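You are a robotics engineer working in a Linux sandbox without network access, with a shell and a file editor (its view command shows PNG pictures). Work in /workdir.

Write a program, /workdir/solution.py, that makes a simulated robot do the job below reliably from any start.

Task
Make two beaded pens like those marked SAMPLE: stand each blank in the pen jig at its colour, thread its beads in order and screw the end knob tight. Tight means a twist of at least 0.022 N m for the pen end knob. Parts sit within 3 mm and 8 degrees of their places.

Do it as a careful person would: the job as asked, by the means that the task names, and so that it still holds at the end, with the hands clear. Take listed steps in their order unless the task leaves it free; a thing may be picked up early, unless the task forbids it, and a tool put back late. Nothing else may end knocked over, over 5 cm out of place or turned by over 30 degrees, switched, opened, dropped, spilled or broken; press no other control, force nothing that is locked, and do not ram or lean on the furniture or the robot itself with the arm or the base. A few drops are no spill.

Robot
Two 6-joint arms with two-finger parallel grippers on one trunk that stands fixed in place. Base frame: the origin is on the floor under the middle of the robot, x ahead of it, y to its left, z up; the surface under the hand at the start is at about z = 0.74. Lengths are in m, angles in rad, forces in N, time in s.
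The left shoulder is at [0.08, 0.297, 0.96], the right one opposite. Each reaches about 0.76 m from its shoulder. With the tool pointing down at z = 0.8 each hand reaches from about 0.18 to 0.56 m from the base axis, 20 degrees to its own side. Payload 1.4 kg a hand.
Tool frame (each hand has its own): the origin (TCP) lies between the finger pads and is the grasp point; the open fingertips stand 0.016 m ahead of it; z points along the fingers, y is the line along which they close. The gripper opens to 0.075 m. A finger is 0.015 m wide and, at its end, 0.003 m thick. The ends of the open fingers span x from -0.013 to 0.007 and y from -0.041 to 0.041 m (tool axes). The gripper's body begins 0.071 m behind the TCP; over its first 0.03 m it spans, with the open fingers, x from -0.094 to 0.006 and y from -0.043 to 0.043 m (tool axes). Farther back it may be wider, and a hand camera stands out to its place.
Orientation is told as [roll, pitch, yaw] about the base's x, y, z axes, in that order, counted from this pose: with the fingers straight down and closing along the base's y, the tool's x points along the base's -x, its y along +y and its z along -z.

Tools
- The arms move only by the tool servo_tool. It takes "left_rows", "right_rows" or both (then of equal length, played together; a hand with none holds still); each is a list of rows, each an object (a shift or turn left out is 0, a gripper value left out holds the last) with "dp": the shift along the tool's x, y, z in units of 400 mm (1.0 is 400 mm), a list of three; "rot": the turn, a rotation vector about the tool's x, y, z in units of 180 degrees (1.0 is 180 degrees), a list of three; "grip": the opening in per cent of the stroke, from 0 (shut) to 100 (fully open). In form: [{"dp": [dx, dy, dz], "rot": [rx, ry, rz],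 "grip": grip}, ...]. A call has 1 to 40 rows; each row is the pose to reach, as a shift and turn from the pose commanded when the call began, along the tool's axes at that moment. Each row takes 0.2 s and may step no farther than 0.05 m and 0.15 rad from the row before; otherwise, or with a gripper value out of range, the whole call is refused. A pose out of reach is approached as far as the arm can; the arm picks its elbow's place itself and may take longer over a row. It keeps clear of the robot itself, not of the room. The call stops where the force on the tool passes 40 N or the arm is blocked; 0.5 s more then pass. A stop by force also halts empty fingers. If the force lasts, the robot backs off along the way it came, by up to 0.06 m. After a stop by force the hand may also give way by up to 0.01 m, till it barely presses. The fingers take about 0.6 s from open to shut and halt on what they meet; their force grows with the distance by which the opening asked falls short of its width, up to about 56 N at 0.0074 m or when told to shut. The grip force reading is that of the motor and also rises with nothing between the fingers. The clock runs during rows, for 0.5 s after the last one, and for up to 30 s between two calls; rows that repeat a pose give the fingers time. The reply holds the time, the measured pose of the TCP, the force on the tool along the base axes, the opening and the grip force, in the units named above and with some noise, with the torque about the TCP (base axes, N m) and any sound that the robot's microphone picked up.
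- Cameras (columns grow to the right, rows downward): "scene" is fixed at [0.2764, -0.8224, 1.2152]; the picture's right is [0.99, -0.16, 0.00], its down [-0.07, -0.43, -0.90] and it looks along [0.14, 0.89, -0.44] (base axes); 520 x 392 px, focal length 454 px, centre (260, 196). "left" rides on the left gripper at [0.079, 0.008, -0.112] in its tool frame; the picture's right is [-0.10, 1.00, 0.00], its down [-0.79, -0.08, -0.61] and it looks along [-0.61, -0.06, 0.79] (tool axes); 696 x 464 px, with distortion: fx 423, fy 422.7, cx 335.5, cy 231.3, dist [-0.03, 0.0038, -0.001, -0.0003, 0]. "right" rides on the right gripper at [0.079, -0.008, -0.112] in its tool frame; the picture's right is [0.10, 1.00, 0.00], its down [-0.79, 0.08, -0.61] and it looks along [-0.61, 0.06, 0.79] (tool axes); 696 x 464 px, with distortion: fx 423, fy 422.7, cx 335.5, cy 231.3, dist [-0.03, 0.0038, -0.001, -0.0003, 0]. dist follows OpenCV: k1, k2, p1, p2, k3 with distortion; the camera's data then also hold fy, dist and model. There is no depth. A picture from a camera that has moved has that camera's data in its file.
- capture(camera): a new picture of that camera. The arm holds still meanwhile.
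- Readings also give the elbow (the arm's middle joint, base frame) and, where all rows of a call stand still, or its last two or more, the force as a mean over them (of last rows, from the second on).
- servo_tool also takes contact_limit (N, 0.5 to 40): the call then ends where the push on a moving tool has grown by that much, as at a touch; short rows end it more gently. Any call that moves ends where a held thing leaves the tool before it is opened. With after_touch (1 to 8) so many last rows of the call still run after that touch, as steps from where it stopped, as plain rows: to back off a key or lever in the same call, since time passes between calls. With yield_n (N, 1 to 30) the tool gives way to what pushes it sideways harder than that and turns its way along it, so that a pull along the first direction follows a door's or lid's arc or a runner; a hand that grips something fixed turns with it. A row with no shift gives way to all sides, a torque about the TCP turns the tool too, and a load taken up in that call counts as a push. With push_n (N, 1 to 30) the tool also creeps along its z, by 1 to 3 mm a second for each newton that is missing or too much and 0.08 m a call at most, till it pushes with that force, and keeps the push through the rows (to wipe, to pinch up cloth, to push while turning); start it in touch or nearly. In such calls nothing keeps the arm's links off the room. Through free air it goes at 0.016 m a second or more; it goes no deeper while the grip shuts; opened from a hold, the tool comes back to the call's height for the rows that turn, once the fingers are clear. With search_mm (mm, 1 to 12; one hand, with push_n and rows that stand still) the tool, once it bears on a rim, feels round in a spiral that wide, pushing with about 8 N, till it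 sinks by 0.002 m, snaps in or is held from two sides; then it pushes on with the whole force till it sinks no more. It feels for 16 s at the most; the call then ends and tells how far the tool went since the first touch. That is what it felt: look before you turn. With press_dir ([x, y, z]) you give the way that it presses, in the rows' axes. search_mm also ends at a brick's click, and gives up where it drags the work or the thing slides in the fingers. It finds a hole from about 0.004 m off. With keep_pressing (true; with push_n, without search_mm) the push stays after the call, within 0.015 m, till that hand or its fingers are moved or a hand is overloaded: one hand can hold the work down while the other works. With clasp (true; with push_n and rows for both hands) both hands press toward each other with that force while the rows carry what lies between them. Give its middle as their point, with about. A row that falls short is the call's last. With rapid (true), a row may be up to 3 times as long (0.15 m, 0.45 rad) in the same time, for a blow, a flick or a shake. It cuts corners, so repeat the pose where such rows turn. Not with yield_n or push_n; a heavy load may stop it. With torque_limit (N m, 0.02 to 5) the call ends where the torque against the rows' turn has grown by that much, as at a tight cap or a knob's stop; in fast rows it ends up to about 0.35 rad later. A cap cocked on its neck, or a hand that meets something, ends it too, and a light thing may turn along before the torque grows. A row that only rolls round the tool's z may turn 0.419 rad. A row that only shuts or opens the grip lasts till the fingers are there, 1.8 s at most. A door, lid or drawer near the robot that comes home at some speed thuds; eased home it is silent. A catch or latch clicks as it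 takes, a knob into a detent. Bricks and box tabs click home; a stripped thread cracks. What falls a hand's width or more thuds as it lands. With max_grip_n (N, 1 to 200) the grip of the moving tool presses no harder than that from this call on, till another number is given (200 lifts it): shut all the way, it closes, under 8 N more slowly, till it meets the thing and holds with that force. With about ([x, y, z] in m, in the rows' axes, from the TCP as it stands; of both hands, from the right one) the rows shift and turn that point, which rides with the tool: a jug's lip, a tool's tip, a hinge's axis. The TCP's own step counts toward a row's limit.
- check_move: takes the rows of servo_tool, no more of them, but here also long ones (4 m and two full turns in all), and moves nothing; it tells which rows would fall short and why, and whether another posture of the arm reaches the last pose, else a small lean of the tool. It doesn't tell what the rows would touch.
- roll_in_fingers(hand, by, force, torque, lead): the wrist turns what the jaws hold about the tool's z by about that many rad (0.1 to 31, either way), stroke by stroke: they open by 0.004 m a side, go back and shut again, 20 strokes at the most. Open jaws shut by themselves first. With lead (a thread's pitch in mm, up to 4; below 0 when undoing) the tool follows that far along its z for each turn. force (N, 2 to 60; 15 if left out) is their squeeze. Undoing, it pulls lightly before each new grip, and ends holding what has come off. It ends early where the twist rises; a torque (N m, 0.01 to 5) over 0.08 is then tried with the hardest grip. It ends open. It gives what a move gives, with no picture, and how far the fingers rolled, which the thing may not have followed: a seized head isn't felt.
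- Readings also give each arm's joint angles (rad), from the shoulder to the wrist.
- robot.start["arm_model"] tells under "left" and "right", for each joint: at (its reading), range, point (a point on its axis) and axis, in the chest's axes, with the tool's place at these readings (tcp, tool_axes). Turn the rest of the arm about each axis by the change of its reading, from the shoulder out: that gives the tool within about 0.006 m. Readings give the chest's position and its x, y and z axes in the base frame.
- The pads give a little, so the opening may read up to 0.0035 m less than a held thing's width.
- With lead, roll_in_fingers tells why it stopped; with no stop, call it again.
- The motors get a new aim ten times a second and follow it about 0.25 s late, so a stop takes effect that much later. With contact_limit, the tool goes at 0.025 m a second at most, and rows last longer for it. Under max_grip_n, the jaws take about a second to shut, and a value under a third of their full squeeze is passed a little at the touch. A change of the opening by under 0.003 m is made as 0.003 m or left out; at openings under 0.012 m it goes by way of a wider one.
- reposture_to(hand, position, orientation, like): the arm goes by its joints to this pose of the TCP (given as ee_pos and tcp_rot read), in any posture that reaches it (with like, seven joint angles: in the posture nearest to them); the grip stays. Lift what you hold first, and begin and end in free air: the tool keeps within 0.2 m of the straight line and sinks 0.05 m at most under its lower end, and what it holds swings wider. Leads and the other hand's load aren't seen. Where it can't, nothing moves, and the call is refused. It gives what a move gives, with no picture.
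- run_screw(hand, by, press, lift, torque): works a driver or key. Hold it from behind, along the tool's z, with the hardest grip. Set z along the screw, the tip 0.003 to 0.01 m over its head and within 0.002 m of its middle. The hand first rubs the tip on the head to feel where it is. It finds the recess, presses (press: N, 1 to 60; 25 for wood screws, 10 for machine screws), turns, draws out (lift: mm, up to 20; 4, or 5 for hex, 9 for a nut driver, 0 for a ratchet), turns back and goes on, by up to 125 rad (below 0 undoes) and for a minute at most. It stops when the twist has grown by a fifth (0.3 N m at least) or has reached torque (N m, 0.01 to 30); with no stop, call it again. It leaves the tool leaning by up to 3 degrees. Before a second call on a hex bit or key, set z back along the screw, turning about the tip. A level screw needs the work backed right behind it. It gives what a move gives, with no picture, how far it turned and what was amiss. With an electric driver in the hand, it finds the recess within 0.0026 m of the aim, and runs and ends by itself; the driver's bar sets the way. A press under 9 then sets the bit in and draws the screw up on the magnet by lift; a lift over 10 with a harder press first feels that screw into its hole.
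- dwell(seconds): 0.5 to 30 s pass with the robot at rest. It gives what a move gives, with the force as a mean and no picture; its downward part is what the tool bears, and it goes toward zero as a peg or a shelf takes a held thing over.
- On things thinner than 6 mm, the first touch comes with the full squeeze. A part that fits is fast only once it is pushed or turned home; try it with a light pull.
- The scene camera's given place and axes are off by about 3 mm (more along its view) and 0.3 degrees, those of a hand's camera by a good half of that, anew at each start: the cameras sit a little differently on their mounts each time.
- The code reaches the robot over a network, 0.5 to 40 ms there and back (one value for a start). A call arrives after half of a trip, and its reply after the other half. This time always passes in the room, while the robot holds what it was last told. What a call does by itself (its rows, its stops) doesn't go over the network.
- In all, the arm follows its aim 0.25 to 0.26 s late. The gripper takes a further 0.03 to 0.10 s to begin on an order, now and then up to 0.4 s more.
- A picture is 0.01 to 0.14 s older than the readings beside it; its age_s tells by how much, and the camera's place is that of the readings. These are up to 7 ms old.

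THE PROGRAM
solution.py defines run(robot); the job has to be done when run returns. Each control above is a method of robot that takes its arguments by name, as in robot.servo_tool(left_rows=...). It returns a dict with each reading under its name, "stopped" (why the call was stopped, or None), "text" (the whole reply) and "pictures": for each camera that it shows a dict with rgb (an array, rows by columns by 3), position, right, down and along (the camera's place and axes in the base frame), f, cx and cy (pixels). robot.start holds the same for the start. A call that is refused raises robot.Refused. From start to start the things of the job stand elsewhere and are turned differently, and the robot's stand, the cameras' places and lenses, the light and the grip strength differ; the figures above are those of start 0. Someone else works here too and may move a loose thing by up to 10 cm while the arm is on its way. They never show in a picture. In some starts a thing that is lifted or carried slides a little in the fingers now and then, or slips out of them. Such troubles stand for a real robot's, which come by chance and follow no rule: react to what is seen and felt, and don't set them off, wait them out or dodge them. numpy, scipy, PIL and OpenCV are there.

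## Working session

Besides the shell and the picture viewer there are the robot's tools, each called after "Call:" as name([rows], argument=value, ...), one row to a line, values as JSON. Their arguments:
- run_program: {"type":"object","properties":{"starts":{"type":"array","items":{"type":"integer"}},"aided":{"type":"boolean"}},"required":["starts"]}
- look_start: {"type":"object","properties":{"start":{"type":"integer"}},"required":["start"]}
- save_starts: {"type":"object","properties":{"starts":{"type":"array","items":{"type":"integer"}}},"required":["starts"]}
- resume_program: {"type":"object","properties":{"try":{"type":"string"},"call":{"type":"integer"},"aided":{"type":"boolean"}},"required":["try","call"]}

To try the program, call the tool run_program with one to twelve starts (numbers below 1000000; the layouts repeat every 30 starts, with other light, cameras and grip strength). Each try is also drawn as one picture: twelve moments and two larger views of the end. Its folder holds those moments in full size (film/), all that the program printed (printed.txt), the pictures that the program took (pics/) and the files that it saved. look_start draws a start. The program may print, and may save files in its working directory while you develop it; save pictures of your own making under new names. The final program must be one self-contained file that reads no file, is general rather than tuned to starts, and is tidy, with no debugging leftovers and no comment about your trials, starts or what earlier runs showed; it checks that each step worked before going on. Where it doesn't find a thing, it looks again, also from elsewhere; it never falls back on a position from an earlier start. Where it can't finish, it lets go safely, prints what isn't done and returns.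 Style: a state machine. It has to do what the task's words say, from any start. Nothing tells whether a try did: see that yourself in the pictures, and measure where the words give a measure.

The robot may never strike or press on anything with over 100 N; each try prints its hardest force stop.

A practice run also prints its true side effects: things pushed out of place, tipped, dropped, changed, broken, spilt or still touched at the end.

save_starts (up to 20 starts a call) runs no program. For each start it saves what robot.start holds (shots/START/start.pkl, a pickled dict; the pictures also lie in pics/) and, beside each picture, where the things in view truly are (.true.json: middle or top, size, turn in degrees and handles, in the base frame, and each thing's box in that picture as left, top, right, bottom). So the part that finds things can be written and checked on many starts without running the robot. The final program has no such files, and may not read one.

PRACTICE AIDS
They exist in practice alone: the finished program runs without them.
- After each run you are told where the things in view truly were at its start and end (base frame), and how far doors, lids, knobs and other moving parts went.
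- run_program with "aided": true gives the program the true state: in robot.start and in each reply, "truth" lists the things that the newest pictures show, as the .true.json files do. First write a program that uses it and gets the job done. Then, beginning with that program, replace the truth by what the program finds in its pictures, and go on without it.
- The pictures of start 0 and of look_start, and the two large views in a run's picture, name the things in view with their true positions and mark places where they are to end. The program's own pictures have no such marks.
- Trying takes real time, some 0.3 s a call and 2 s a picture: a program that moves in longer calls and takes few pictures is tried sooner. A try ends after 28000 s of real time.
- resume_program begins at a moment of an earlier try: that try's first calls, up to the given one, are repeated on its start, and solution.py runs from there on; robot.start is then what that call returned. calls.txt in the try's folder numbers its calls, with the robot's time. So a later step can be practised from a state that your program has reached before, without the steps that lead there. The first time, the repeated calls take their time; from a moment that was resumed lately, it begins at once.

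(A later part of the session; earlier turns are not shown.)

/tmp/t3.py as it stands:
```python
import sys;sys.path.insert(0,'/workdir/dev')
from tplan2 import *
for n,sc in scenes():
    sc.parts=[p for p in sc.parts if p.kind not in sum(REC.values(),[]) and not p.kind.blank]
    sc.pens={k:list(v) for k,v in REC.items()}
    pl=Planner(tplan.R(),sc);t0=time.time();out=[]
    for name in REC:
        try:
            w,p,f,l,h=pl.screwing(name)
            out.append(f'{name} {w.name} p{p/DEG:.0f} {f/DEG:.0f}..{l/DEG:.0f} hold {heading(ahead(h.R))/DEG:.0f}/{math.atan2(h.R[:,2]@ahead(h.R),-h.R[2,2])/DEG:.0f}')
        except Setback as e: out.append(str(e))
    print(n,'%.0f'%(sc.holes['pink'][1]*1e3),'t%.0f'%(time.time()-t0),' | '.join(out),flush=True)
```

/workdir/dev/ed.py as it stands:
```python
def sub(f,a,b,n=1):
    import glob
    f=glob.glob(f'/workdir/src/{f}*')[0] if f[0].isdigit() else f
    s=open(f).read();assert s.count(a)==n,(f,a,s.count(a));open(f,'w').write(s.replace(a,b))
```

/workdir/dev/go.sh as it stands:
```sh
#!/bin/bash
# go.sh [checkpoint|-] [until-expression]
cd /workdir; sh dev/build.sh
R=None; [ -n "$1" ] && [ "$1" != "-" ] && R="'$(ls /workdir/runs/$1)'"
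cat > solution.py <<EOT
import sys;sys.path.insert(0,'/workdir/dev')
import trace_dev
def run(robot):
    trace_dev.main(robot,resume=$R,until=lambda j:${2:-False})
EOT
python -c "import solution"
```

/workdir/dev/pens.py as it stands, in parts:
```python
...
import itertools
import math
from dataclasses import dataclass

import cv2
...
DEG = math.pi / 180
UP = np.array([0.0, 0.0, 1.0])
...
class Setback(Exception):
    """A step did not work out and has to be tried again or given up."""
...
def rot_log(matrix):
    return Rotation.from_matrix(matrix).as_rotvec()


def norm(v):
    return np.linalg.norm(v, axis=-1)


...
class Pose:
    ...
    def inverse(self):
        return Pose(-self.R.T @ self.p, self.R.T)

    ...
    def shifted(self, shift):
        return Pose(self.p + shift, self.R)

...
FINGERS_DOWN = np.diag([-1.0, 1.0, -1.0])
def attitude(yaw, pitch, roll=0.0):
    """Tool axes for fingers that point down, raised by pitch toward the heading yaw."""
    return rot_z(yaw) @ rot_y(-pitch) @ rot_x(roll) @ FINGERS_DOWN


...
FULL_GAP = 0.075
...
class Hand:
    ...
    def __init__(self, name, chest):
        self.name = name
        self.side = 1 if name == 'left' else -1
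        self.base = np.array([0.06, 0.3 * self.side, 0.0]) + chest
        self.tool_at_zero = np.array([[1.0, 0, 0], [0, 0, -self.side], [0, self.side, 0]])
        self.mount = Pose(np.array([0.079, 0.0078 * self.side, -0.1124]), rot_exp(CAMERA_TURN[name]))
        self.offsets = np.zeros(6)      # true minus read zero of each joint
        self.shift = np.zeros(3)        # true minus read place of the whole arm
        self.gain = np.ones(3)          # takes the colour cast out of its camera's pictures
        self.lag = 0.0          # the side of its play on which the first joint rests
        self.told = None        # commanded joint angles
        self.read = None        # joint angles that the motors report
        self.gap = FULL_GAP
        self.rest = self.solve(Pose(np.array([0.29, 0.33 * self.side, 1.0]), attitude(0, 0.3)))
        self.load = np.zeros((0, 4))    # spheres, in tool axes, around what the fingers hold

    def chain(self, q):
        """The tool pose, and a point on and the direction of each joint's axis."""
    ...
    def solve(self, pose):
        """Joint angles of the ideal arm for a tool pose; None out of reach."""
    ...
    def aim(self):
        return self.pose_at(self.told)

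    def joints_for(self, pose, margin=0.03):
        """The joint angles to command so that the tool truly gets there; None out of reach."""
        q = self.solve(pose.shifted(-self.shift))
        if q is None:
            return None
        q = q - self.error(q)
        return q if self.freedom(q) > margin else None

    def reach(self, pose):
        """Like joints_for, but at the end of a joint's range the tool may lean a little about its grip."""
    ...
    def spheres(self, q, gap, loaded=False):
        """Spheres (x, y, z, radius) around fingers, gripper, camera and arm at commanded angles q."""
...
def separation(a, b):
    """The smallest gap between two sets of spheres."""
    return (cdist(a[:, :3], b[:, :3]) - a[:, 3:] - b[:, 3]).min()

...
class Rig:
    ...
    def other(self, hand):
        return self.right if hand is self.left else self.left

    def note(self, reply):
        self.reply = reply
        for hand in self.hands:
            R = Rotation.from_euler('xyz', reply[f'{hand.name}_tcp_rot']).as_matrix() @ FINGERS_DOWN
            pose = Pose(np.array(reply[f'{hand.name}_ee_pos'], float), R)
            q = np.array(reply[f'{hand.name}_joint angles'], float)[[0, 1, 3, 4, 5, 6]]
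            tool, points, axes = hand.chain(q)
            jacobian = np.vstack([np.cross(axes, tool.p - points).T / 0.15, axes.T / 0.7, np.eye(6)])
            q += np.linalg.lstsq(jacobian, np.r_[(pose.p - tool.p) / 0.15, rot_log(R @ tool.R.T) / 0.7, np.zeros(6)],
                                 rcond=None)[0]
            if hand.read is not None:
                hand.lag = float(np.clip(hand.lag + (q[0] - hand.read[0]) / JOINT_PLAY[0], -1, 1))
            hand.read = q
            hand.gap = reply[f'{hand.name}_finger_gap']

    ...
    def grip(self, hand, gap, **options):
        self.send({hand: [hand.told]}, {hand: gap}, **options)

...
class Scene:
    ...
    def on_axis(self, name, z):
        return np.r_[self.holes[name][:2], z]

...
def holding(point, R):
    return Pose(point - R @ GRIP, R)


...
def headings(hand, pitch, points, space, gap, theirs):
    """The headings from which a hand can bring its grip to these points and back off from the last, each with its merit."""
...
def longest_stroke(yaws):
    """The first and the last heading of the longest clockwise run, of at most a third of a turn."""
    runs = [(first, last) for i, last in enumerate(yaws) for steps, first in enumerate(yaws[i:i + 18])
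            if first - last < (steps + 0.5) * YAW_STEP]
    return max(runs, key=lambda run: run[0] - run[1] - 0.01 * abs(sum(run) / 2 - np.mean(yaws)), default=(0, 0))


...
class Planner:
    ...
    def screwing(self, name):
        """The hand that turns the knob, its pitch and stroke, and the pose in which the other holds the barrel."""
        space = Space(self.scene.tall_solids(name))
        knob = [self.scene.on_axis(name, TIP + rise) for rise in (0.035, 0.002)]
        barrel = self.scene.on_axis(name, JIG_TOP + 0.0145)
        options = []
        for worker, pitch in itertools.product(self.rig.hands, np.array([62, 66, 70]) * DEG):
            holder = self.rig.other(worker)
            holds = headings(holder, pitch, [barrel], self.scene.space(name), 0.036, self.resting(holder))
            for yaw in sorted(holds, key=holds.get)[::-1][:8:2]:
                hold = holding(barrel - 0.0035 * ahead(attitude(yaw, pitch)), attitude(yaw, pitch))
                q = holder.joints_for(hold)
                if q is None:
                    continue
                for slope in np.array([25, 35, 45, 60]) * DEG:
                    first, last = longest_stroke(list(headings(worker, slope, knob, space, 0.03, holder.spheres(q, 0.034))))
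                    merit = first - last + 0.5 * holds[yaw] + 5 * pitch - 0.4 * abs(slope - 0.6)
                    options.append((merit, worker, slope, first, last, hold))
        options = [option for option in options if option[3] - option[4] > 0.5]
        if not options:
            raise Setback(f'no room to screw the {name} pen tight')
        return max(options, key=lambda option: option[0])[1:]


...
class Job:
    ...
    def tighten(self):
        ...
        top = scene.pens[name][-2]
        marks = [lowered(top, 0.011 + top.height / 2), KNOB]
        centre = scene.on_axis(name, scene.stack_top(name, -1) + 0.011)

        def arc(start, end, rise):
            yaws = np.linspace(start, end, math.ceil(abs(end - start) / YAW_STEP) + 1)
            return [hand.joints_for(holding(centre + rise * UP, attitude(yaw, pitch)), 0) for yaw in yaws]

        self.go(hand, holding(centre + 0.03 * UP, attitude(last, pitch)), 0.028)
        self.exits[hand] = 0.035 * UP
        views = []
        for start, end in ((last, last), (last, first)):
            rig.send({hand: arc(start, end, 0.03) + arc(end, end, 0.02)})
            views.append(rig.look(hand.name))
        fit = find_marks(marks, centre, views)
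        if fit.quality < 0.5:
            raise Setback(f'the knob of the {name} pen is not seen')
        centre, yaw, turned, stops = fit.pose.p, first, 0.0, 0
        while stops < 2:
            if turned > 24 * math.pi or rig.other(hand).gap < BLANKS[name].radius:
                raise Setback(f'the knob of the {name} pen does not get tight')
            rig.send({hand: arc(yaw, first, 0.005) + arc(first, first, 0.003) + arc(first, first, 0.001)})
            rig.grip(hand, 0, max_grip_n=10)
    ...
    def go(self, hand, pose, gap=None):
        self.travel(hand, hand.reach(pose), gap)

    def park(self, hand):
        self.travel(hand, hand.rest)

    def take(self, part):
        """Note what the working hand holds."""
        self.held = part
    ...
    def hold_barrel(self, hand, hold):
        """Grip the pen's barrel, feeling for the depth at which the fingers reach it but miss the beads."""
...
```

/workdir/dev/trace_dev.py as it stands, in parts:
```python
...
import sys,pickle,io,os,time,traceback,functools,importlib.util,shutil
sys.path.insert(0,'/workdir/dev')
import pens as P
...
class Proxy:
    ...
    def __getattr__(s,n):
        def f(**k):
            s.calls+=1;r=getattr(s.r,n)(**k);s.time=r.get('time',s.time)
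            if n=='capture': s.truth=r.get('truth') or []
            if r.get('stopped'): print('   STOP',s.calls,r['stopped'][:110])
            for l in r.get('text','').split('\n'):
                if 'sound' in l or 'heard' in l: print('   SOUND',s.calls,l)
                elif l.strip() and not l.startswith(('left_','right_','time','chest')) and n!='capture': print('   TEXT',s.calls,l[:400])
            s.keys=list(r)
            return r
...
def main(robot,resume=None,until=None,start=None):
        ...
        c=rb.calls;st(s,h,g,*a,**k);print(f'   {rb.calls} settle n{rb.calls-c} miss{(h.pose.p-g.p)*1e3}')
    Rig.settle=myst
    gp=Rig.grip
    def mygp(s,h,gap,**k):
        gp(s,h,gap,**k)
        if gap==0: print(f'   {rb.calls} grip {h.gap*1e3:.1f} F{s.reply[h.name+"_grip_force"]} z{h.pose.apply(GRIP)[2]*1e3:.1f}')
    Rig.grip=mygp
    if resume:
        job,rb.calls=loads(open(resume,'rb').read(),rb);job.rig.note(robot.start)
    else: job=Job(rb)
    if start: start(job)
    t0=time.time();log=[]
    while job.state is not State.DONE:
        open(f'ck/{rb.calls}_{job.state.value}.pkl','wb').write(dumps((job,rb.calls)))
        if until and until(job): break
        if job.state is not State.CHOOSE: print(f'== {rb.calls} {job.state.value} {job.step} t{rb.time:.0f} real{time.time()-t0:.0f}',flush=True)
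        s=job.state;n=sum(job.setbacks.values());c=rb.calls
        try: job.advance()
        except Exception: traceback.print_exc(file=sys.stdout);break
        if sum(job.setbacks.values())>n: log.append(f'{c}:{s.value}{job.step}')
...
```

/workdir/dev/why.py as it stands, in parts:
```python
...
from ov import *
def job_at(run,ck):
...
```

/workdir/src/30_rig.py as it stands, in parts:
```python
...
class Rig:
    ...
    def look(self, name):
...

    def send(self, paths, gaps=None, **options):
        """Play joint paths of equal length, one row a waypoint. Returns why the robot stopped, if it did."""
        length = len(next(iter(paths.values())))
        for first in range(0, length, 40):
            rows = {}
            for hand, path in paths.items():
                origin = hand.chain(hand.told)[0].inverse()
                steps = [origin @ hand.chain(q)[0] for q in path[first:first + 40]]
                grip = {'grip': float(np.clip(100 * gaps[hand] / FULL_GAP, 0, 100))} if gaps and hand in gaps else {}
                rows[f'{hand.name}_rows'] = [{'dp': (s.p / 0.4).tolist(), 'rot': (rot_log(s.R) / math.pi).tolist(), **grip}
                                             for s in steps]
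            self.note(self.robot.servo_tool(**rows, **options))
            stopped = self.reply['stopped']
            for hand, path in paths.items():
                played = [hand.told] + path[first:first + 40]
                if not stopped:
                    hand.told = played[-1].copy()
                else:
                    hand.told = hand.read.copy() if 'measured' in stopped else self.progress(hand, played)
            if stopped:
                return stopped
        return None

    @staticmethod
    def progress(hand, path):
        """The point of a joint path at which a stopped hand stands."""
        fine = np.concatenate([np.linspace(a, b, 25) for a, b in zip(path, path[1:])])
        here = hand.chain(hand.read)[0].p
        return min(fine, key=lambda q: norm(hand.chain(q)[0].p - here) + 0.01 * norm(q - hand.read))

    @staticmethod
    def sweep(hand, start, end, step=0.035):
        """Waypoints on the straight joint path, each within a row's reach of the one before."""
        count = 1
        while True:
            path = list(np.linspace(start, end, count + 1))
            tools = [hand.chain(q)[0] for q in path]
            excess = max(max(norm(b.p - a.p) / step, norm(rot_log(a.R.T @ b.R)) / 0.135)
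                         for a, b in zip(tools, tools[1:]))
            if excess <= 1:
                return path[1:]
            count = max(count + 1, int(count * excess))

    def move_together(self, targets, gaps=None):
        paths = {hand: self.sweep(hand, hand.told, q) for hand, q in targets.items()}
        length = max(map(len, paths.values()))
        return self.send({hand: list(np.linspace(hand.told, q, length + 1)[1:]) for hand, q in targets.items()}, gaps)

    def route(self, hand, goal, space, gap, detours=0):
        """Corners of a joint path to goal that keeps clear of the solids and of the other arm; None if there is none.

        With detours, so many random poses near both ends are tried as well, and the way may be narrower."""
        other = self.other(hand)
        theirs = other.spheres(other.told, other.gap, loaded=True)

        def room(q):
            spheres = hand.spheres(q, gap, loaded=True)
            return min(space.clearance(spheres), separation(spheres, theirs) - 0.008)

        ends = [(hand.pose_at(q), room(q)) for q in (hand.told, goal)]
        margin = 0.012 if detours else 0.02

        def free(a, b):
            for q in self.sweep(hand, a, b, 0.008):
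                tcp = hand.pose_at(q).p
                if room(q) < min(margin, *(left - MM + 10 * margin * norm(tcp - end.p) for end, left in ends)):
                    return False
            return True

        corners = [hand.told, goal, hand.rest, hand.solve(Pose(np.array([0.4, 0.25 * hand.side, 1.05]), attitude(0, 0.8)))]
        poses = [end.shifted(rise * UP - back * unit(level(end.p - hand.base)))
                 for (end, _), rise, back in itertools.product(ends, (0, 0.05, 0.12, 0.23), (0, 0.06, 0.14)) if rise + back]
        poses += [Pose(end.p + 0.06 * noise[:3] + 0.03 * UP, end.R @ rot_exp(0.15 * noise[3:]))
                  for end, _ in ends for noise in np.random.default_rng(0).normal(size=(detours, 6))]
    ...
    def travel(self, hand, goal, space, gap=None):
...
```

```bash
cd /workdir && python - <<'EOF'
import re,glob,numpy as np
for f in sorted(glob.glob('runs/02[4-8]*/moves.txt')):
    L=[]
    for l in open(f):
        m=re.search(r'^(\d+) (\w).*lag \[([^\]]*)\]',l);v=np.array(m[3].split(),float);L.append((int(m[1]),m[2],np.linalg.norm(v),v))
    for h in 'lr':
        x=[e for e in L if e[1]==h]
        if x: print(f.split('/')[1],h,len(x),'mean',np.mean([e[3] for e in x],0).round(1),'max %.1f'%max(e[2] for e in x),[e[0] for e in x if e[2]>10][:8])
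EOF
cat > solution.py <<'EOF'
import sys;sys.path.insert(0,'/workdir/dev')
import trace_dev,re
from trace_dev import *
def start(job):
    rig=job.rig;name='pink';rb=rig.robot.r
    hand,pitch,first,last,hold=job.planner.screwing(name)
    job.park(hand);o=rig.other(hand);job.hold_barrel(o,hold)
    c=job.scene.on_axis(name,0.915);theirs=o.spheres(o.told,o.gap)
    job.go(hand,holding(c+0.04*UP,attitude(first,pitch)),0.028)
    shown=0
    for p in (25,35,45,60):
      for rise in (0.0,0.03):
        poses=[holding(c+0.04*UP,attitude(first,p*DEG))]+[holding(c+rise*UP,attitude(y,p*DEG)) for y in np.arange(first,first-35*4*DEG,-4*DEG)]
        qs=[q for q in itertools.takewhile(lambda q:q is not None,map(hand.joints_for,poses))]
        if len(qs)<3: continue
        origin=hand.chain(hand.told)[0].inverse();steps=[origin@hand.chain(q)[0] for q in qs]
        r=rb.check_move(right_rows=[{'dp':(s.p/0.4).tolist(),'rot':(rot_log(s.R)/math.pi).tolist()} for s in steps])
        if shown<2: print({k:v for k,v in r.items()});shown+=1
        m=re.search(r'row (\d+)',r['text'])
        seps=[separation(hand.spheres(q,0.028),theirs)*1e3 for q in qs]
        k=int(m[1]) if m else None
        print('P',p,rise,len(qs),'row',k,np.array(seps[max(0,(k or len(qs))-4):(k or len(qs))+1]),r['text'][:0 if shown<2 else 200].replace('\n',' '))
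        if k:
            d=cdist(hand.spheres(qs[k-1],0.028)[:,:3],theirs[:,:3])-hand.spheres(qs[k-1],0.028)[:,3:]-theirs[:,3];i,j=np.unravel_index(d.argmin(),d.shape);print('   pair',i-len(d),j-len(theirs))
    job.park(hand)
    print('lag',(hand.pose.p-hand.aim.p)*1e3)
    pose=hand.chain(hand.told)[0].shifted([0.01,0.0,0.01])
    r=rb.reposture_to(hand=hand.name,position=pose.p.tolist(),orientation=Rotation.from_matrix(pose.R@FINGERS_DOWN).as_euler('xyz').tolist(),like=list(rig.reply[f'{hand.name}_joint angles']))
    print(r['text']);rig.note(r);print((hand.chain(hand.read)[0].p-pose.p)*1e3,rot_log(hand.chain(hand.read)[0].R@pose.R.T)/DEG)
    hand.told=hand.solve(pose)
    for i in range(4):
        rig.grip(hand,0.03+0.02*(i%2));print('lag',(hand.pose.p-hand.aim.p)*1e3,(hand.read-hand.told)/DEG)
def run(robot):
    trace_dev.main(robot,resume='/workdir/runs/028_start9/ck/630_tighten.pkl',until=lambda j:True,start=start)
EOF
```

```text
025_start0 l 39 mean [ 0.3 -0.2  0.7] max 6.9 []
025_start0 r 58 mean [-0.1  0.6  0.9] max 9.1 []
025_start1 l 97 mean [-0.   0.3 -0.4] max 7.0 []
025_start1 r 363 mean [0.1 0.1 2.2] max 16.0 [246, 257, 305, 351, 435, 472, 584, 604]
025_start2 l 93 mean [ 0.1  0.3 -0. ] max 6.1 []
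025_start2 r 283 mean [-0.2 -0.4  0.7] max 9.4 []
025_start3 l 113 mean [ 0.6  1.2 -0.2] max 15.1 [54]
025_start3 r 286 mean [0.6 0.8 1.1] max 8.8 []
026_start1 l 20 mean [-0.5 -0.3 -0.2] max 4.2 []
026_start1 r 27 mean [-0.3  0.1 -0.2] max 4.7 []
026_start10 l 20 mean [0.2 0.3 0.5] max 4.0 []
026_start10 r 27 mean [ 0.4 -0.3 -0.1] max 4.7 []
026_start13 l 21 mean [0.2 0.1 0. ] max 3.3 []
026_start13 r 31 mean [0.3 0.3 1. ] max 5.1 []
026_start16 l 20 mean [ 0.   0.1 -0.1] max 5.4 []
026_start16 r 28 mean [-18.7   2.8   4.6] max 403.4 [63, 65, 67, 69, 74]
026_start17 l 25 mean [0.  0.  0.4] max 3.4 []
026_start17 r 28 mean [ 0.1 -0.2  0.5] max 3.3 []
026_start18 l 20 mean [0.3 0.2 0.5] max 4.5 []
026_start18 r 27 mean [0.2 0.4 0.2] max 4.1 []
026_start2 l 25 mean [0.2 0.2 0.5] max 3.8 []
026_start2 r 28 mean [-0.  -0.   0.3] max 4.7 []
026_start20 l 20 mean [-1.   1.4 -0.8] max 13.6 [72, 74, 76]
026_start20 r 27 mean [-0.  -0.3  0.3] max 5.2 []
026_start22 l 20 mean [0.2 0.9 0.4] max 5.6 []
026_start22 r 27 mean [0.2 0.  0.2] max 5.4 []
026_start28 l 20 mean [0.1 0.2 0. ] max 4.2 []
026_start28 r 27 mean [-0.1  0.1  0.7] max 4.0 []
026_start5 l 25 mean [ 0.4 -0.1  0.2] max 3.8 []
026_start5 r 28 mean [0.2 0.3 0.3] max 3.5 []
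026_start8 l 16 mean [0.3 0.1 0.1] max 3.8 []
026_start8 r 29 mean [-1.  -0.7 -0.3] max 23.7 [71, 73]
027_start10 l 20 mean [0.1 0.4 0.6] max 4.0 []
027_start10 r 19 mean [ 0.2 -0.2 -0.2] max 4.5 []
027_start18 l 20 mean [0.2 0.  0.4] max 4.6 []
027_start18 r 27 mean [0.2 0.4 0.4] max 4.0 []
027_start20 l 20 mean [-0.1  0.3 -0.1] max 4.1 []
027_start20 r 23 mean [ 0.  -0.2  0.3] max 4.5 []
027_start22 l 20 mean [0.  0.9 0.4] max 6.3 []
027_start22 r 19 mean [ 0.1 -0.1  0.6] max 5.1 []
027_start28 l 20 mean [ 0.1  0.1 -0. ] max 3.4 []
027_start28 r 19 mean [-0.1 -0.1  0.4] max 4.7 []
028_start3 l 24 mean [0.6 0.2 0.2] max 4.3 []
028_start3 r 45 mean [-0.1  0.2  0.9] max 9.2 []
028_start4 l 133 mean [-1.1  1.2  0.9] max 16.5 [221, 222]
028_start4 r 267 mean [0.3 0.1 0.7] max 10.6 [104]
028_start7 l 196 mean [ 0.3 -0.2  0.4] max 21.7 [471, 485, 486]
028_start7 r 269 mean [0.7 0.1 0.8] max 14.4 [78, 79]
028_start9 l 130 mean [0.  1.4 1.3] max 8.1 []
028_start9 r 347 mean [0.1 0.3 1.3] max 14.7 [445]
```

Call:
resume_program(try="028_start9", call=630)

```text
start 9: the program ran to its end; ended at 859 s after 23 calls; force stops 0; side effects: pen blank pink is still touched; picture: runs/032_start9/film.png
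truly, at the start (base frame, m): pink pen blank middle [0.717, -0.11, 0.827], turned -105.0 degrees; cream ball bead middle [0.41, -0.363, 0.756], turned -87.0 degrees; gold spacer bead middle [0.365, -0.412, 0.752], turned -87.0 degrees; red book bead middle [0.65, -0.01, 0.751], turned -122.0 degrees; gold spacer bead middle [0.38, -0.276, 0.752], turned -16.0 degrees; pink ball bead middle [0.454, -0.031, 0.748], turned -65.0 degrees; teal pen blank middle [0.733, -0.052, 0.827], turned -105.0 degrees; purple cube bead middle [0.499, 0.088, 0.755], turned -88.0 degrees; yellow daisy bead middle [0.424, -0.4, 0.753], turned 20.0 degrees; white barrel bead middle [0.393, -0.182, 0.75], turned -73.0 degrees; gold spacer bead middle [0.359, -0.32, 0.752], turned -87.0 degrees; green ball bead middle [0.394, -0.088, 0.748], turned 157.0 degrees; pen end knob middle [0.516, 0.164, 0.756], turned 30.0 degrees; pen end knob middle [0.451, 0.087, 0.756], turned -88.0 degrees; blue ball bead middle [0.448, 0.179, 0.756], turned -88.0 degrees; bead board middle [0.385, -0.341, 0.746], turned -87.0 degrees
truly, at the end (base frame, m): pink pen blank middle [0.498, -0.106, 0.828], turned -159.0 degrees; cream ball bead middle [0.498, -0.106, 0.842], turned -88.0 degrees; gold spacer bead middle [0.498, -0.106, 0.854], turned -69.0 degrees; red book bead middle [0.498, -0.106, 0.869], turned 167.0 degrees; gold spacer bead middle [0.498, -0.107, 0.884], turned -10.0 degrees; pink ball bead middle [0.498, -0.107, 0.896], turned -129.0 degrees; teal pen blank middle [0.497, -0.175, 0.828], turned -105.0 degrees; purple cube bead middle [0.497, -0.175, 0.841], turned -83.0 degrees; yellow daisy bead middle [0.497, -0.174, 0.854], turned 56.0 degrees; white barrel bead middle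 [0.497, -0.174, 0.869], turned -77.0 degrees; gold spacer bead middle [0.496, -0.174, 0.884], turned -62.0 degrees; green ball bead middle [0.497, -0.174, 0.896], turned 142.0 degrees; pen end knob middle [0.514, 0.162, 0.756], turned 30.0 degrees; pen end knob middle [0.497, -0.107, 0.916], turned -167.0 degrees; bead board middle [0.473, 0.109, 0.746], turned -89.0 degrees; pen blank holder middle [0.721, -0.082, 0.76], turned -104.0 degrees
{'stopped': None, 'text': 'right hand would fall short: row 30, 31, 32, 33, 34, 35, 36 (row 30: the arm would meet the other arm; short by 0.0 m and 0
P 25 0.0 36 row 30 [13.1 14.  15.  15.9 16.9] 
{'stopped': None, 'text': 'every row is in reach', 'every row is in reach': '', 'pictures': {}}
P 25 0.03 35 row None [35.3 36.  36.7 36.5] every row is in reach
P 35 0.0 36 row 30 [12.7 13.5 14.4 15.3 16.2] right hand would fall short: row 30, 31, 32, 33, 34, 35, 36 (row 30: the arm would meet the other arm; s
P 35 0.03 36 row 30 [32.7 33.2 33.9 34.5 35.2] right hand would fall short: row 30, 31, 32, 33, 34, 35, 36 (row 30: the arm would meet the other arm; 
P 45 0.0 36 row 31 [12.2 12.9 13.6  7.7 -0.3] right hand would fall short: row 31, 32, 33, 34, 35, 36 (row 31: the arm would meet the other arm; short
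P 45 0.03 36 row 30 [33.2 33.9 34.5 33.7 26.5] right hand would fall short: row 30, 31, 32, 33, 34, 35, 36 (row 30: the arm would meet the other arm; 
SUM calls 644 t 858 real 0 pens {'pink': 6, 'teal': 5} tight set() setbacks []
```

```bash
cd /workdir && cut -c1-420 runs/032_start9/log.txt | grep -v "allow a turn" | tail -n +4; grep -h -B1 -A1 -E "^(471|485|486) l" runs/028_start7/moves.txt | cut -c1-170;  grep -h -E "^(78|79) r" runs/028_start7/moves.txt | cut -c1-170; grep -h -E "^(221|222|223) l" runs/028_start4/moves.txt | cut -c1-170
```

```text
{'stopped': None, 'text': 'right hand would fall short: row 30, 31, 32, 33, 34, 35, 36 (row 30: the arm would meet the other arm; short by 0.0 m and 0.052 rad; no clear posture reaches the last pose from here; it does with the tool turned by [0.209, 0.175, 0.0] rad about the base axes)', 'right hand would fall short': 'row 30, 31, 32, 33, 34, 35, 36 (row 30: the arm would meet the other arm; short by 0.0 m and 0.052 
P 25 0.0 36 row 30 [13.1 14.  15.  15.9 16.9] 
   pair -98 -49
{'stopped': None, 'text': 'every row is in reach', 'every row is in reach': '', 'pictures': {}}
P 25 0.03 35 row None [35.3 36.  36.7 36.5] every row is in reach
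P 35 0.0 36 row 30 [12.7 13.5 14.4 15.3 16.2] right hand would fall short: row 30, 31, 32, 33, 34, 35, 36 (row 30: the arm would meet the other arm; short by 0.001 m and 0.052 rad; no clear posture reaches the last pose from here)
   pair -88 -49
P 35 0.03 36 row 30 [32.7 33.2 33.9 34.5 35.2] right hand would fall short: row 30, 31, 32, 33, 34, 35, 36 (row 30: the arm would meet the other arm; short by 0.001 m and 0.052 rad; no clear posture reaches the last pose from here; it does with th
   pair -108 -49
P 45 0.0 36 row 31 [12.2 12.9 13.6  7.7 -0.3] right hand would fall short: row 31, 32, 33, 34, 35, 36 (row 31: the arm would meet the other arm; short by 0.001 m and 0.105 rad; no clear posture reaches the last pose from here; it does with the to
   pair -17 -14
P 45 0.03 36 row 30 [33.2 33.9 34.5 33.7 26.5] right hand would fall short: row 30, 31, 32, 33, 34, 35, 36 (row 30: the arm would meet the other arm; short by 0.0 m and 0.052 rad; no clear posture reaches the last pose from here; it does with the 
   pair -17 -14
P 60 0.0 36 row 31 [  8.9   9.2   3.2  -7.6 -18.4] right hand would fall short: row 31, 32, 33, 34, 35, 36 (row 31: the arm would meet the other arm; short by 0.001 m and 0.105 rad; no clear posture reaches the last pose from here)
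   pair -17 -22
P 60 0.03 36 row 31 [31.3 21.6 11.5  1.6 -7.5] right hand would fall short: row 31, 32, 33, 34, 35, 36 (row 31: the arm would meet the other arm; short by 0.001 m and 0.087 rad; no clear posture reaches the last pose from here)
   pair -17 -14
lag [-1.2  1.9 -1.1]
time: 854.6
left_ee_pos: [0.4826, -0.1037, 0.8247]
left_tcp_rot: [-0.117, -1.29, -0.616]
left_contact_force: [-0.8, 0.8, -0.4]
left_wrist_torque: [-0.05, -0.01, 0.04]
left_finger_gap: 0.0111
left_grip_force: 19.2
left_joint angles: [0.768, 0.838, 0.0, 1.911, -0.899, 1.599, 0.042]
left_elbow: [0.216, 0.1503, 1.1371]
right_ee_pos: [0.2993, -0.3295, 1.01]
right_tcp_rot: [0.004, -0.302, 0.004]
right_contact_force: [-3.8, -0.5, -3.6]
right_wrist_torque: [0.04, -0.06, 0.09]
right_finger_gap: 0.0284
right_grip_force: 0.0
right_joint angles: [-0.129, -0.222, 0.0, 1.892, 1.171, 1.529, -0.126]
right_elbow: [0.0221, -0.295, 1.2181]
chest position: [-0.0001, 0.0, 0.9599]
chest axes: [[1.0, 0.0, 0.0], [0.0, 1.0, 0.0], [0.0, 0.0, 1.0]]
[-0.7  0.6  0.1] [ 0.2 -0.1  0.3]
lag [-0.7  0.6 -0.1] [-0.2 -0.3  0.3 -0.1 -0.3 -0.2]
lag [-0.7  0.6 -0.1] [-0.2 -0.3  0.3 -0.1 -0.3 -0.3]
lag [-0.8  0.4 -0.1] [-0.2 -0.3  0.3 -0.1 -0.3 -0.3]
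lag [-0.8  0.4 -0.1] [-0.2 -0.3  0.3 -0.1 -0.3 -0.1]
Not done: the pink pen is not screwed tight.
Not done: the teal pen lacks end knob.
468 l 4 t666.2 grip [500.  -78.3 922.1] lag [-0.5 -0.6  4.3] dq [0.02, -0.25, -0.5, 0.65, -0.08, -0.01] gap14.7 F [0.3, -0.7, 1.4] 
471 l 6 t668.5 grip [505.  -82.9 918.7] lag [ 4.5 -5.4 12.7] dq [-0.03, -0.5, -0.93, -0.66, -0.1, -0.04] gap14.7 F [2.5, -2.6, 3.7] 
474 l 7 t671.0 grip [498.4 -76.5 934.2] lag [-0.8  0.8 -5.6] dq [0.01, 0.15, 0.84, -0.64, -0.08, -0.11] gap14.7 F [1.3, -0.2, -1.8] 
--
482 l 6 t678.0 grip [500.9 -78.6 909.4] lag [-0.2 -1.4  4.2] dq [0.07, -0.29, -0.29, 0.2, -0.03, -0.15] gap14.7 F [0.2, -0.5, 1.4] 
485 l 5 t680.1 grip [506.8 -82.6 906.8] lag [ 5.8 -5.5 18.8] dq [0.07, -1.16, -0.81, -0.82, 0.33, -0.15] gap14.7 F [0.7, -0.7, 4.6] 
486 l 1 t681.2 grip [507.3 -82.5 908.1] lag [ 6.3 -5.4 20.1] dq [0.11, -1.26, -0.87, -0.82, 0.47, -0.15] gap29.7 F [0.7, -1.1, 0.2] 
487 l 7 t683.1 grip [468.8 -52.9 895.5] lag [ 1.2  2.  -2.4] dq [-0.18, 0.38, -0.31, 0.42, -0.19, -0.25] gap29.7 F [4.8, -2.7, -0.9] 
78 r 15 t123.3 grip [503.4  -2.2 825.6] lag [ 6.1  4.2 12.3] dq [-0.05, -0.7, -0.67, -0.51, -0.34, 0.17] gap10.9 F [-2.7, -0.6, 1.2] {'contact_limit': 8}
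79 r 1 t124.2 grip [502.2  -2.9 824.2] lag [ 4.9  3.5 10.9] dq [-0.06, -0.72, -0.66, -0.05, -0.39, 0.06] gap25.9 F [0.0, -0.4, 1.8] 
221 l 5 t331.4 grip [502.2 -76.8 902.8] lag [ 4.2 -1.7 15.9] dq [-0.07, -1.3, -0.38, -0.27, 0.04, 0.15] gap14.6 F [1.5, -1.0, 3.8] 
222 l 1 t332.3 grip [501.9 -76.6 901.9] lag [ 3.9 -1.5 15. ] dq [-0.09, -1.26, -0.29, -0.29, 0.04, 0.2] gap29.6 F [0.4, -0.5, 2.0] 
223 l 7 t334.3 grip [467.1 -47.3 895.2] lag [-0.7  1.7 -1.7] dq [-0.22, 0.05, 0.09, 0.31, -0.08, 0.11] gap29.6 F [4.5, -4.5, 0.2] 
```

```bash
cd /workdir && cat > /tmp/t4.py <<'EOF'
import sys;sys.path.insert(0,'/workdir/dev')
from why import *
import copy
job=job_at('028_start9','630_tighten');rig=job.rig
hand,pitch,first,last,hold=job.planner.screwing('pink');o=rig.other(hand)
qo=o.joints_for(hold);print(qo,first/DEG,last/DEG,pitch/DEG,hand.offsets/DEG,o.offsets/DEG,hand.shift*1e3,o.shift*1e3)
def raw(h):
    r=copy.copy(h);r.shift=np.zeros(3);r.error=lambda q:np.zeros(6);return r
c=job.scene.on_axis('pink',0.915)
th=raw(o).spheres(qo,0.011);tt=o.spheres(qo,0.011)
for p in (25,35,45,60):
  for rise in (0,0.03):
    out=[]
    for k in (22,25,27,28,29,30,31,33):
        y=first-(k-2)*4*DEG;q=hand.joints_for(holding(c+rise*UP,attitude(y,p*DEG)))
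        if q is None: continue
        sp=raw(hand).spheres(q,0.028);d=cdist(sp[:,:3],th[:,:3])-sp[:,3:]-th[:,3];i,j=np.unravel_index(d.argmin(),d.shape)
        out.append(f'{k}/{y/DEG:.0f}:{d.min()*1e3:.0f}({i-len(d)},{j-len(th)}) arm{d[-16:].min()*1e3:.0f} cam{d[-17].min()*1e3:.0f}')
    print(p,rise,' '.join(out))
EOF
python /tmp/t4.py
```

```text
[ 0.8  0.8  1.9 -0.9  1.6  0. ] 87.05296084333365 -31.947039156666357 35.0 [-0.4  0.1  0.2 -2.9 -2.  -1.7] [ 0.2  0.  -0.3  2.6 -0.2 -2.1] [-7.1 -1.9  7.3] [11.9  0.2  0.5]
25 0 22/7:13(-69,-49) arm94 cam66 25/-5:14(-69,-49) arm95 cam61 27/-13:16(-69,-49) arm97 cam59 28/-17:17(-73,-49) arm98 cam58 29/-21:18(-73,-49) arm99 cam53 30/-25:19(-73,-49) arm100 cam49 31/-29:20(-73,-49) arm102 cam45 33/-37:23(-73,-49) arm105 cam39
25 0.03 22/7:25(-108,-49) arm123 cam91 25/-5:28(-108,-49) arm125 cam86 27/-13:29(-103,-49) arm126 cam85 28/-17:31(-103,-49) arm127 cam84 29/-21:32(-103,-49) arm129 cam78 30/-25:33(-103,-49) arm130 cam73 31/-29:34(-103,-49) arm131 cam69 33/-37:36(-103,-49) arm135 cam64
35 0 22/7:10(-69,-49) arm82 cam58 25/-5:10(-69,-49) arm82 cam52 27/-13:11(-69,-49) arm83 cam46 28/-17:12(-69,-49) arm85 cam40 29/-21:13(-69,-49) arm86 cam33 30/-25:14(-69,-49) arm88 cam27 31/-29:16(-69,-49) arm90 cam21 33/-37:12(-17,-22) arm94 cam12
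35 0.03 22/7:25(-98,-49) arm109 cam77 25/-5:28(-93,-49) arm110 cam72 27/-13:30(-93,-49) arm112 cam69 28/-17:31(-93,-49) arm113 cam63 29/-21:32(-93,-49) arm115 cam56 30/-25:33(-88,-49) arm117 cam50 31/-29:34(-88,-49) arm119 cam44 33/-37:36(-88,-49) arm124 cam37
45 0 22/7:7(-69,-49) arm70 cam54 25/-5:5(-62,-49) arm69 cam47 27/-13:6(-62,-49) arm71 cam33 28/-17:7(-62,-49) arm72 cam25 29/-21:8(-62,-49) arm73 cam17 30/-25:8(-17,-22) arm75 cam8 31/-29:-0(-17,-22) arm78 cam-0 33/-37:-13(-17,-22) arm84 cam-13
45 0.03 22/7:25(-93,-49) arm95 cam66 25/-5:27(-88,-49) arm95 cam60 27/-13:28(-83,-49) arm97 cam51 28/-17:29(-83,-49) arm99 cam43 29/-21:30(-83,-49) arm100 cam35 30/-25:28(-17,-22) arm103 cam28 31/-29:22(-17,-22) arm105 cam22 33/-37:13(-17,-14) arm112 cam13
60 0 22/7:-4(-52,-35) arm56 cam50 25/-5:-3(-52,-35) arm54 cam41 27/-13:-4(-62,-49) arm54 cam24 28/-17:-4(-62,-49) arm55 cam15 29/-21:-3(-62,-49) arm53 cam5 30/-25:-5(-18,-23) arm50 cam-4 31/-29:-13(-17,-23) arm48 cam-13 33/-37:-28(-17,-23) arm48 cam-28
60 0.03 22/7:22(-52,-35) arm74 cam54 25/-5:22(-73,-49) arm73 cam47 27/-13:23(-73,-49) arm74 cam29 28/-17:20(-17,-23) arm74 cam20 29/-21:12(-17,-23) arm71 cam12 30/-25:3(-17,-22) arm70 cam3 31/-29:-7(-17,-22) arm69 cam-7 33/-37:-23(-17,-22) arm72 cam-23
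```

```bash
cd /workdir && cat >> /tmp/t4.py <<'EOF'
np.set_printoptions(precision=0,suppress=True,linewidth=200)
print('left',qo/DEG,raw(o).chain(qo)[1][2:5]*1e3, raw(o).chain(qo)[0].p*1e3)
for p,rise,y in ((25,0,-22),(25,.03,-22),(25,.03,-45),(35,0,-22),(35,.03,-22),(45,0,-23),(45,.03,-22),(60,0,-23),(60,.03,-24)):
    q=hand.joints_for(holding(c+rise*UP,attitude(y*DEG,p*DEG)));t,pts,ax=hand.chain(q)
    print(p,rise,y,q/DEG,'elbow',pts[2]*1e3,'knuckle',pts[3]*1e3,'wrist',pts[4]*1e3,'cam',(t@hand.mount).p*1e3)
t,pts,ax=o.chain(qo);print('left cam',(t@o.mount).p*1e3,'motor',(pts[4]-o.side*ax[4]*.07)*1e3)
EOF
python /tmp/t4.py | tail -14; ls runs/031_start9/film
```

```text
60 0.03 22/7:22(-52,-35) arm74 cam54 25/-5:22(-73,-49) arm73 cam47 27/-13:23(-73,-49) arm74 cam29 28/-17:20(-17,-23) arm74 cam20 29/-21:12(-17,-23) arm71 cam12 30/-25:3(-17,-22) arm70 cam3 31/-29:-7(-17,-22) arm69 cam-7 33/-37:-23(-17,-22) arm72 cam-23
left [ 44.  48. 110. -51.  91.   2.] [[ 216.  151. 1137.]
 [ 324.   48.  934.]
 [ 376.   -1.  913.]] [ 483. -101.  825.]
25 0 -22 [ 27.  40.  64.  61. 111.  48.] elbow [ 228. -214. 1163.] knuckle [ 452.  -98. 1163.] wrist [ 470.  -89. 1091.] cam [384. -64. 991.]
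25 0.03 -22 [ 27.  40.  57.  68. 111.  48.] elbow [ 229. -213. 1162.] knuckle [ 452.  -98. 1193.] wrist [ 469.  -89. 1121.] cam [ 384.  -64. 1021.]
25 0.03 -45 [ 28.  49.  41.  84. 116.  73.] elbow [ 253. -197. 1134.] knuckle [ 469.  -82. 1195.] wrist [ 476.  -78. 1122.] cam [ 408.  -23. 1020.]
35 0 -22 [ 30.  33.  78.  47. 119.  48.] elbow [ 202. -217. 1181.] knuckle [ 418.  -92. 1151.] wrist [ 442.  -78. 1082.] cam [374. -60. 968.]
35 0.03 -22 [ 30.  32.  72.  54. 119.  48.] elbow [ 200. -219. 1183.] knuckle [ 418.  -92. 1181.] wrist [ 441.  -78. 1112.] cam [373. -60. 998.]
45 0 -23 [ 33.  29.  88.  35. 128.  48.] elbow [ 183. -219. 1192.] knuckle [ 388.  -84. 1133.] wrist [ 417.  -66. 1068.] cam [368. -55. 943.]
45 0.03 -22 [ 33.  27.  84.  40. 128.  47.] elbow [ 177. -224. 1195.] knuckle [ 386.  -87. 1163.] wrist [ 416.  -67. 1098.] cam [367. -58. 973.]
60 0 -23 [ 38.  25. 103.  13. 141.  43.] elbow [ 164. -220. 1199.] knuckle [ 346.  -79. 1095.] wrist [ 383.  -51. 1038.] cam [366. -54. 905.]
60 0.03 -24 [ 38.  23.  98.  20. 142.  44.] elbow [ 158. -224. 1203.] knuckle [ 347.  -77. 1126.] wrist [ 384.  -49. 1068.] cam [367. -52. 935.]
left cam [391. -11. 780.] motor [361.  13. 846.]
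00_828s.png
01_828s.png
02_828s.png
03_828s.png
04_828s.png
05_828s.png
06_860s.png
07_860s.png
08_860s.png
09_860s.png
10_860s.png
11_860s.png
```

View /workdir/runs/031_start9/film.png

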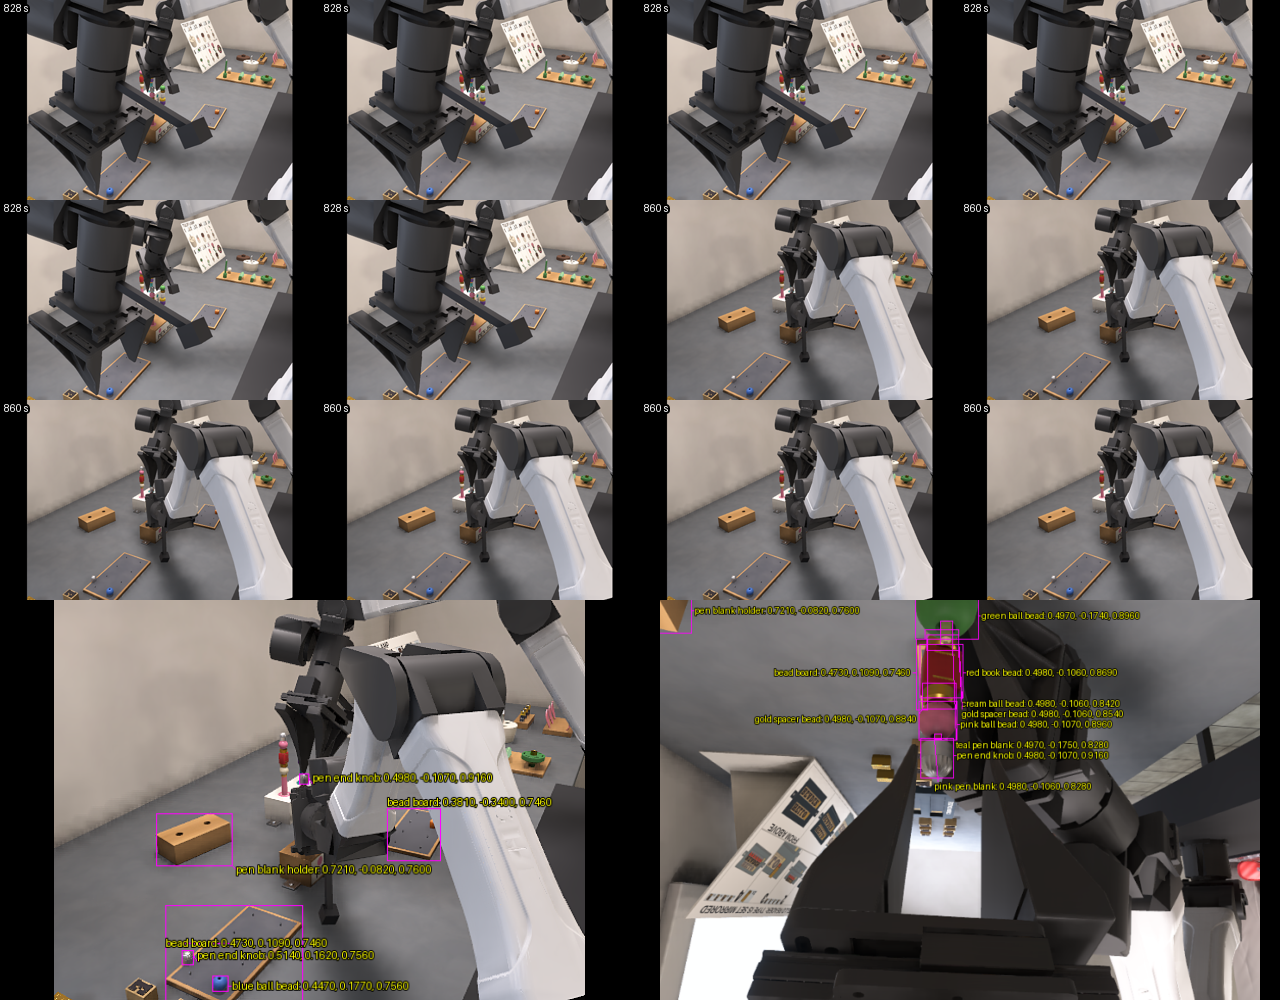

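```bash
cd /workdir && cat > /tmp/e.py <<'EOF'
import sys;sys.path.insert(0,'/workdir/dev')
from ed import sub
sub('00','import math\n','import math\nimport re\n')
sub('20','''        self.read = None        # joint angles that the motors report
''','''        self.adrift = False     # a stop has left the commanded angles in doubt
        self.read = None        # joint angles that the motors report
''')
s=open('/workdir/src/30_rig.py').read()
a=s.index('    def send(self');b=s.index('    @staticmethod\n    def progress')
s=s[:a]+'''    @staticmethod
    def rows(hand, path, gap=None):
        origin = hand.chain(hand.told)[0].inverse()
        steps = [origin @ hand.chain(q)[0] for q in path]
        grip = {} if gap is None else {'grip': float(np.clip(100 * gap / FULL_GAP, 0, 100))}
        return {f'{hand.name}_rows': [{'dp': (s.p / 0.4).tolist(), 'rot': (rot_log(s.R) / math.pi).tolist(), **grip} for s in steps]}

    @staticmethod
    def short_rows(hand, reply):
        """The rows, counted from 1, of which a reply says that a hand falls short."""
        found = re.search(hand.name + r' hand (?:would fall short|out of reach)[^:]*: row ([\\d, ]+)', reply['text'])
        return [int(row) for row in re.findall(r'\\d+', found[1])] if found else []

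    def playable(self, hand, path):
        """How many of these waypoints the robot's own guard lets a hand reach."""
        return min(self.short_rows(hand, self.robot.check_move(**self.rows(hand, path))), default=len(path) + 1) - 1

    def send(self, paths, gaps=None, **options):
        """Play joint paths of equal length, one row a waypoint. Returns why the robot stopped, if it did."""
        for first in range(0, max(map(len, paths.values())), 40):
            pieces = {hand: path[first:first + 40] for hand, path in paths.items()}
            rows = collections.ChainMap(*(self.rows(hand, piece, (gaps or {}).get(hand)) for hand, piece in pieces.items()))
            self.note(self.robot.servo_tool(**rows, **options))
            stopped = why = self.reply['stopped']
            for hand, piece in pieces.items():
                short = self.short_rows(hand, self.reply)
                hand.adrift |= bool(stopped or short)
                if len(piece) in short or stopped and 'measured' in stopped:
                    hand.told, why = hand.read.copy(), stopped or 'it fell short'
                else:
                    hand.told = self.progress(hand, [hand.told] + piece) if stopped else piece[-1].copy()
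            if why:
                return why
        return None

    def anchor(self, hand):
        """Command the pose at which a hand in free air is meant to be, so that later rows count from a known pose."""
        pose = hand.chain(hand.told)[0]
        self.note(self.robot.reposture_to(hand=hand.name, position=pose.p.tolist(), like=list(self.reply[f'{hand.name}_joint angles']),
                                          orientation=Rotation.from_matrix(pose.R @ FINGERS_DOWN).as_euler('xyz').tolist()))
        hand.adrift = False

'''+s[b:]
open('/workdir/src/30_rig.py','w').write(s)
sub('80','''        self.travel(hand, hand.rest)
''','''        self.travel(hand, hand.rest)
        if hand.adrift:
            self.rig.anchor(hand)
''')
sub('70','''                    first, last = longest_stroke(list(headings(worker, slope, knob, space, 0.03, holder.spheres(q, 0.034))))
''','''                    yaws = headings(worker, slope, knob, space, 0.03, holder.spheres(q, 0.034))
                    first, last = longest_stroke([own for own in yaws if (own - yaw) * holder.side > 25 * DEG])
''')
sub('80','''        self.go(hand, holding(centre + 0.03 * UP, attitude(last, pitch)), 0.028)
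        self.exits[hand] = 0.035 * UP
        views = []
        for start, end in ((last, last), (last, first)):
            rig.send({hand: arc(start, end, 0.03) + arc(end, end, 0.02)})
            views.append(rig.look(hand.name))
''','''        def allowed(end):
            """The end of the stroke, drawn in to where the robot still lets the arms come."""
            paths = [arc(middle, end, rise) for rise in (0, 0.03)]
            count = min(rig.playable(hand, path) for path in paths)
            return end if count == len(paths[0]) else middle + (end - middle) * max(count - 2, 0) / (len(paths[0]) - 1)

        middle = (first + last) / 2
        self.go(hand, holding(centre + 0.03 * UP, attitude(middle, pitch)), 0.028)
        self.exits[hand] = 0.035 * UP
        first, last = allowed(first), allowed(last)
        if first - last < 0.4:
            raise Setback(f'no room to turn the knob of the {name} pen')
        views = []
        for start, end in ((middle, last), (last, first)):
            rig.send({hand: arc(start, end, 0.03) + arc(end, end, 0.02)})
            views.append(rig.look(hand.name))
''')
sub('/workdir/dev/trace_dev.py',"and n!='capture': print","and n!='capture' and 'allow a turn' not in l and 'every row' not in l: print")
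sub('/workdir/dev/trace_dev.py',"job.rig.note(robot.start)","""job.rig.note(robot.start)
    if resume:
        for k,v in dict(errands=[],retried=False).items(): job.__dict__.setdefault(k,v)
        for h in job.rig.hands: h.__dict__.setdefault('adrift',False)""")
EOF
python /tmp/e.py; sh dev/go.sh 028_start9/ck/630_tighten.pkl "j.state.value!='tighten'"; python /tmp/t3.py
```

```text
0 -4 t2 pink left p45 -14..-98 hold 13/70 | teal right p35 97..13 hold -13/70
1 -55 t2 pink right p35 57..-41 hold -81/70 | teal right p35 99..22 hold -9/70
2 -55 t2 pink right p35 57..-13 hold -39/70 | teal right p45 99..22 hold -9/70
5 -54 t2 pink left p45 -18..-95 hold 8/70 | teal right p45 99..22 hold -9/70
8 -56 t2 pink right p35 50..-34 hold -60/70 | teal right p45 99..22 hold -9/70
10 -6 t2 pink left p45 -21..-98 hold 6/70 | teal right p35 97..20 hold -6/70
11 -5 t2 pink left p45 -14..-98 hold 13/70 | teal right p35 97..13 hold -13/70
16 -5 t2 pink left p45 -14..-98 hold 13/70 | teal right p35 97..20 hold -6/70
17 -107 t2 pink right p25 59..-11 hold -43/70 | teal right p35 93..23 hold -5/70
18 -54 t2 pink left p45 -18..-95 hold 8/70 | teal right p35 99..22 hold -9/70
22 -55 t2 pink left p45 -18..-95 hold 8/70 | teal right p45 99..22 hold -9/70
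28 -106 t2 pink right p25 59..-32 hold -64/70 | teal right p35 93..23 hold -5/70
028_start3 -105 t2 pink right p25 59..-46 hold -92/70 | teal right p35 93..16 hold -12/70
028_start4 -6 t2 pink left p45 -21..-98 hold 6/70 | teal right p35 97..20 hold -6/70
028_start7 -6 t2 pink left p45 -14..-98 hold 13/70 | teal right p35 97..20 hold -6/70
028_start9 -104 t2 pink right p25 59..-18 hold -50/70 | teal right p35 93..16 hold -12/70
```

Call:
resume_program(try="028_start9", call=630)

```text
start 9: the program ran to its end; ended at 1142 s after 101 calls; force stops 0; side effects: none; picture: runs/033_start9/film.png
truly, at the start (base frame, m): pink pen blank middle [0.717, -0.11, 0.827], turned -105.0 degrees; cream ball bead middle [0.41, -0.363, 0.756], turned -87.0 degrees; gold spacer bead middle [0.365, -0.412, 0.752], turned -87.0 degrees; red book bead middle [0.65, -0.01, 0.751], turned -122.0 degrees; gold spacer bead middle [0.38, -0.276, 0.752], turned -16.0 degrees; pink ball bead middle [0.454, -0.031, 0.748], turned -65.0 degrees; teal pen blank middle [0.733, -0.052, 0.827], turned -105.0 degrees; purple cube bead middle [0.499, 0.088, 0.755], turned -88.0 degrees; yellow daisy bead middle [0.424, -0.4, 0.753], turned 20.0 degrees; white barrel bead middle [0.393, -0.182, 0.75], turned -73.0 degrees; gold spacer bead middle [0.359, -0.32, 0.752], turned -87.0 degrees; green ball bead middle [0.394, -0.088, 0.748], turned 157.0 degrees; pen end knob middle [0.516, 0.164, 0.756], turned 30.0 degrees; pen end knob middle [0.451, 0.087, 0.756], turned -88.0 degrees; blue ball bead middle [0.448, 0.179, 0.756], turned -88.0 degrees; bead board middle [0.385, -0.341, 0.746], turned -87.0 degrees
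truly, at the end (base frame, m): pink pen blank middle [0.498, -0.106, 0.828], turned -156.0 degrees; cream ball bead middle [0.499, -0.106, 0.842], turned -85.0 degrees; gold spacer bead middle [0.498, -0.106, 0.854], turned -66.0 degrees; red book bead middle [0.498, -0.106, 0.869], turned 170.0 degrees; gold spacer bead middle [0.499, -0.107, 0.884], turned -7.0 degrees; pink ball bead middle [0.499, -0.107, 0.896], turned -126.0 degrees; teal pen blank middle [0.497, -0.175, 0.828], turned -105.0 degrees; purple cube bead middle [0.497, -0.175, 0.841], turned -83.0 degrees; yellow daisy bead middle [0.497, -0.174, 0.854], turned 56.0 degrees; white barrel bead middle [0.497, -0.174, 0.869], turned -77.0 degrees; gold spacer bead middle [0.496, -0.174, 0.884], turned -62.0 degrees; green ball bead middle [0.497, -0.174, 0.896], turned 142.0 degrees; pen end knob middle [0.514, 0.162, 0.756], turned 30.0 degrees; pen end knob middle [0.498, -0.107, 0.913], turned -102.0 degrees; bead board middle [0.473, 0.109, 0.746], turned -89.0 degrees; pen blank holder middle [0.721, -0.082, 0.76], turned -104.0 degrees

SUM calls 731 t 1142 real 972 pens {'pink': 6, 'teal': 5} tight {'pink'} setbacks []
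```

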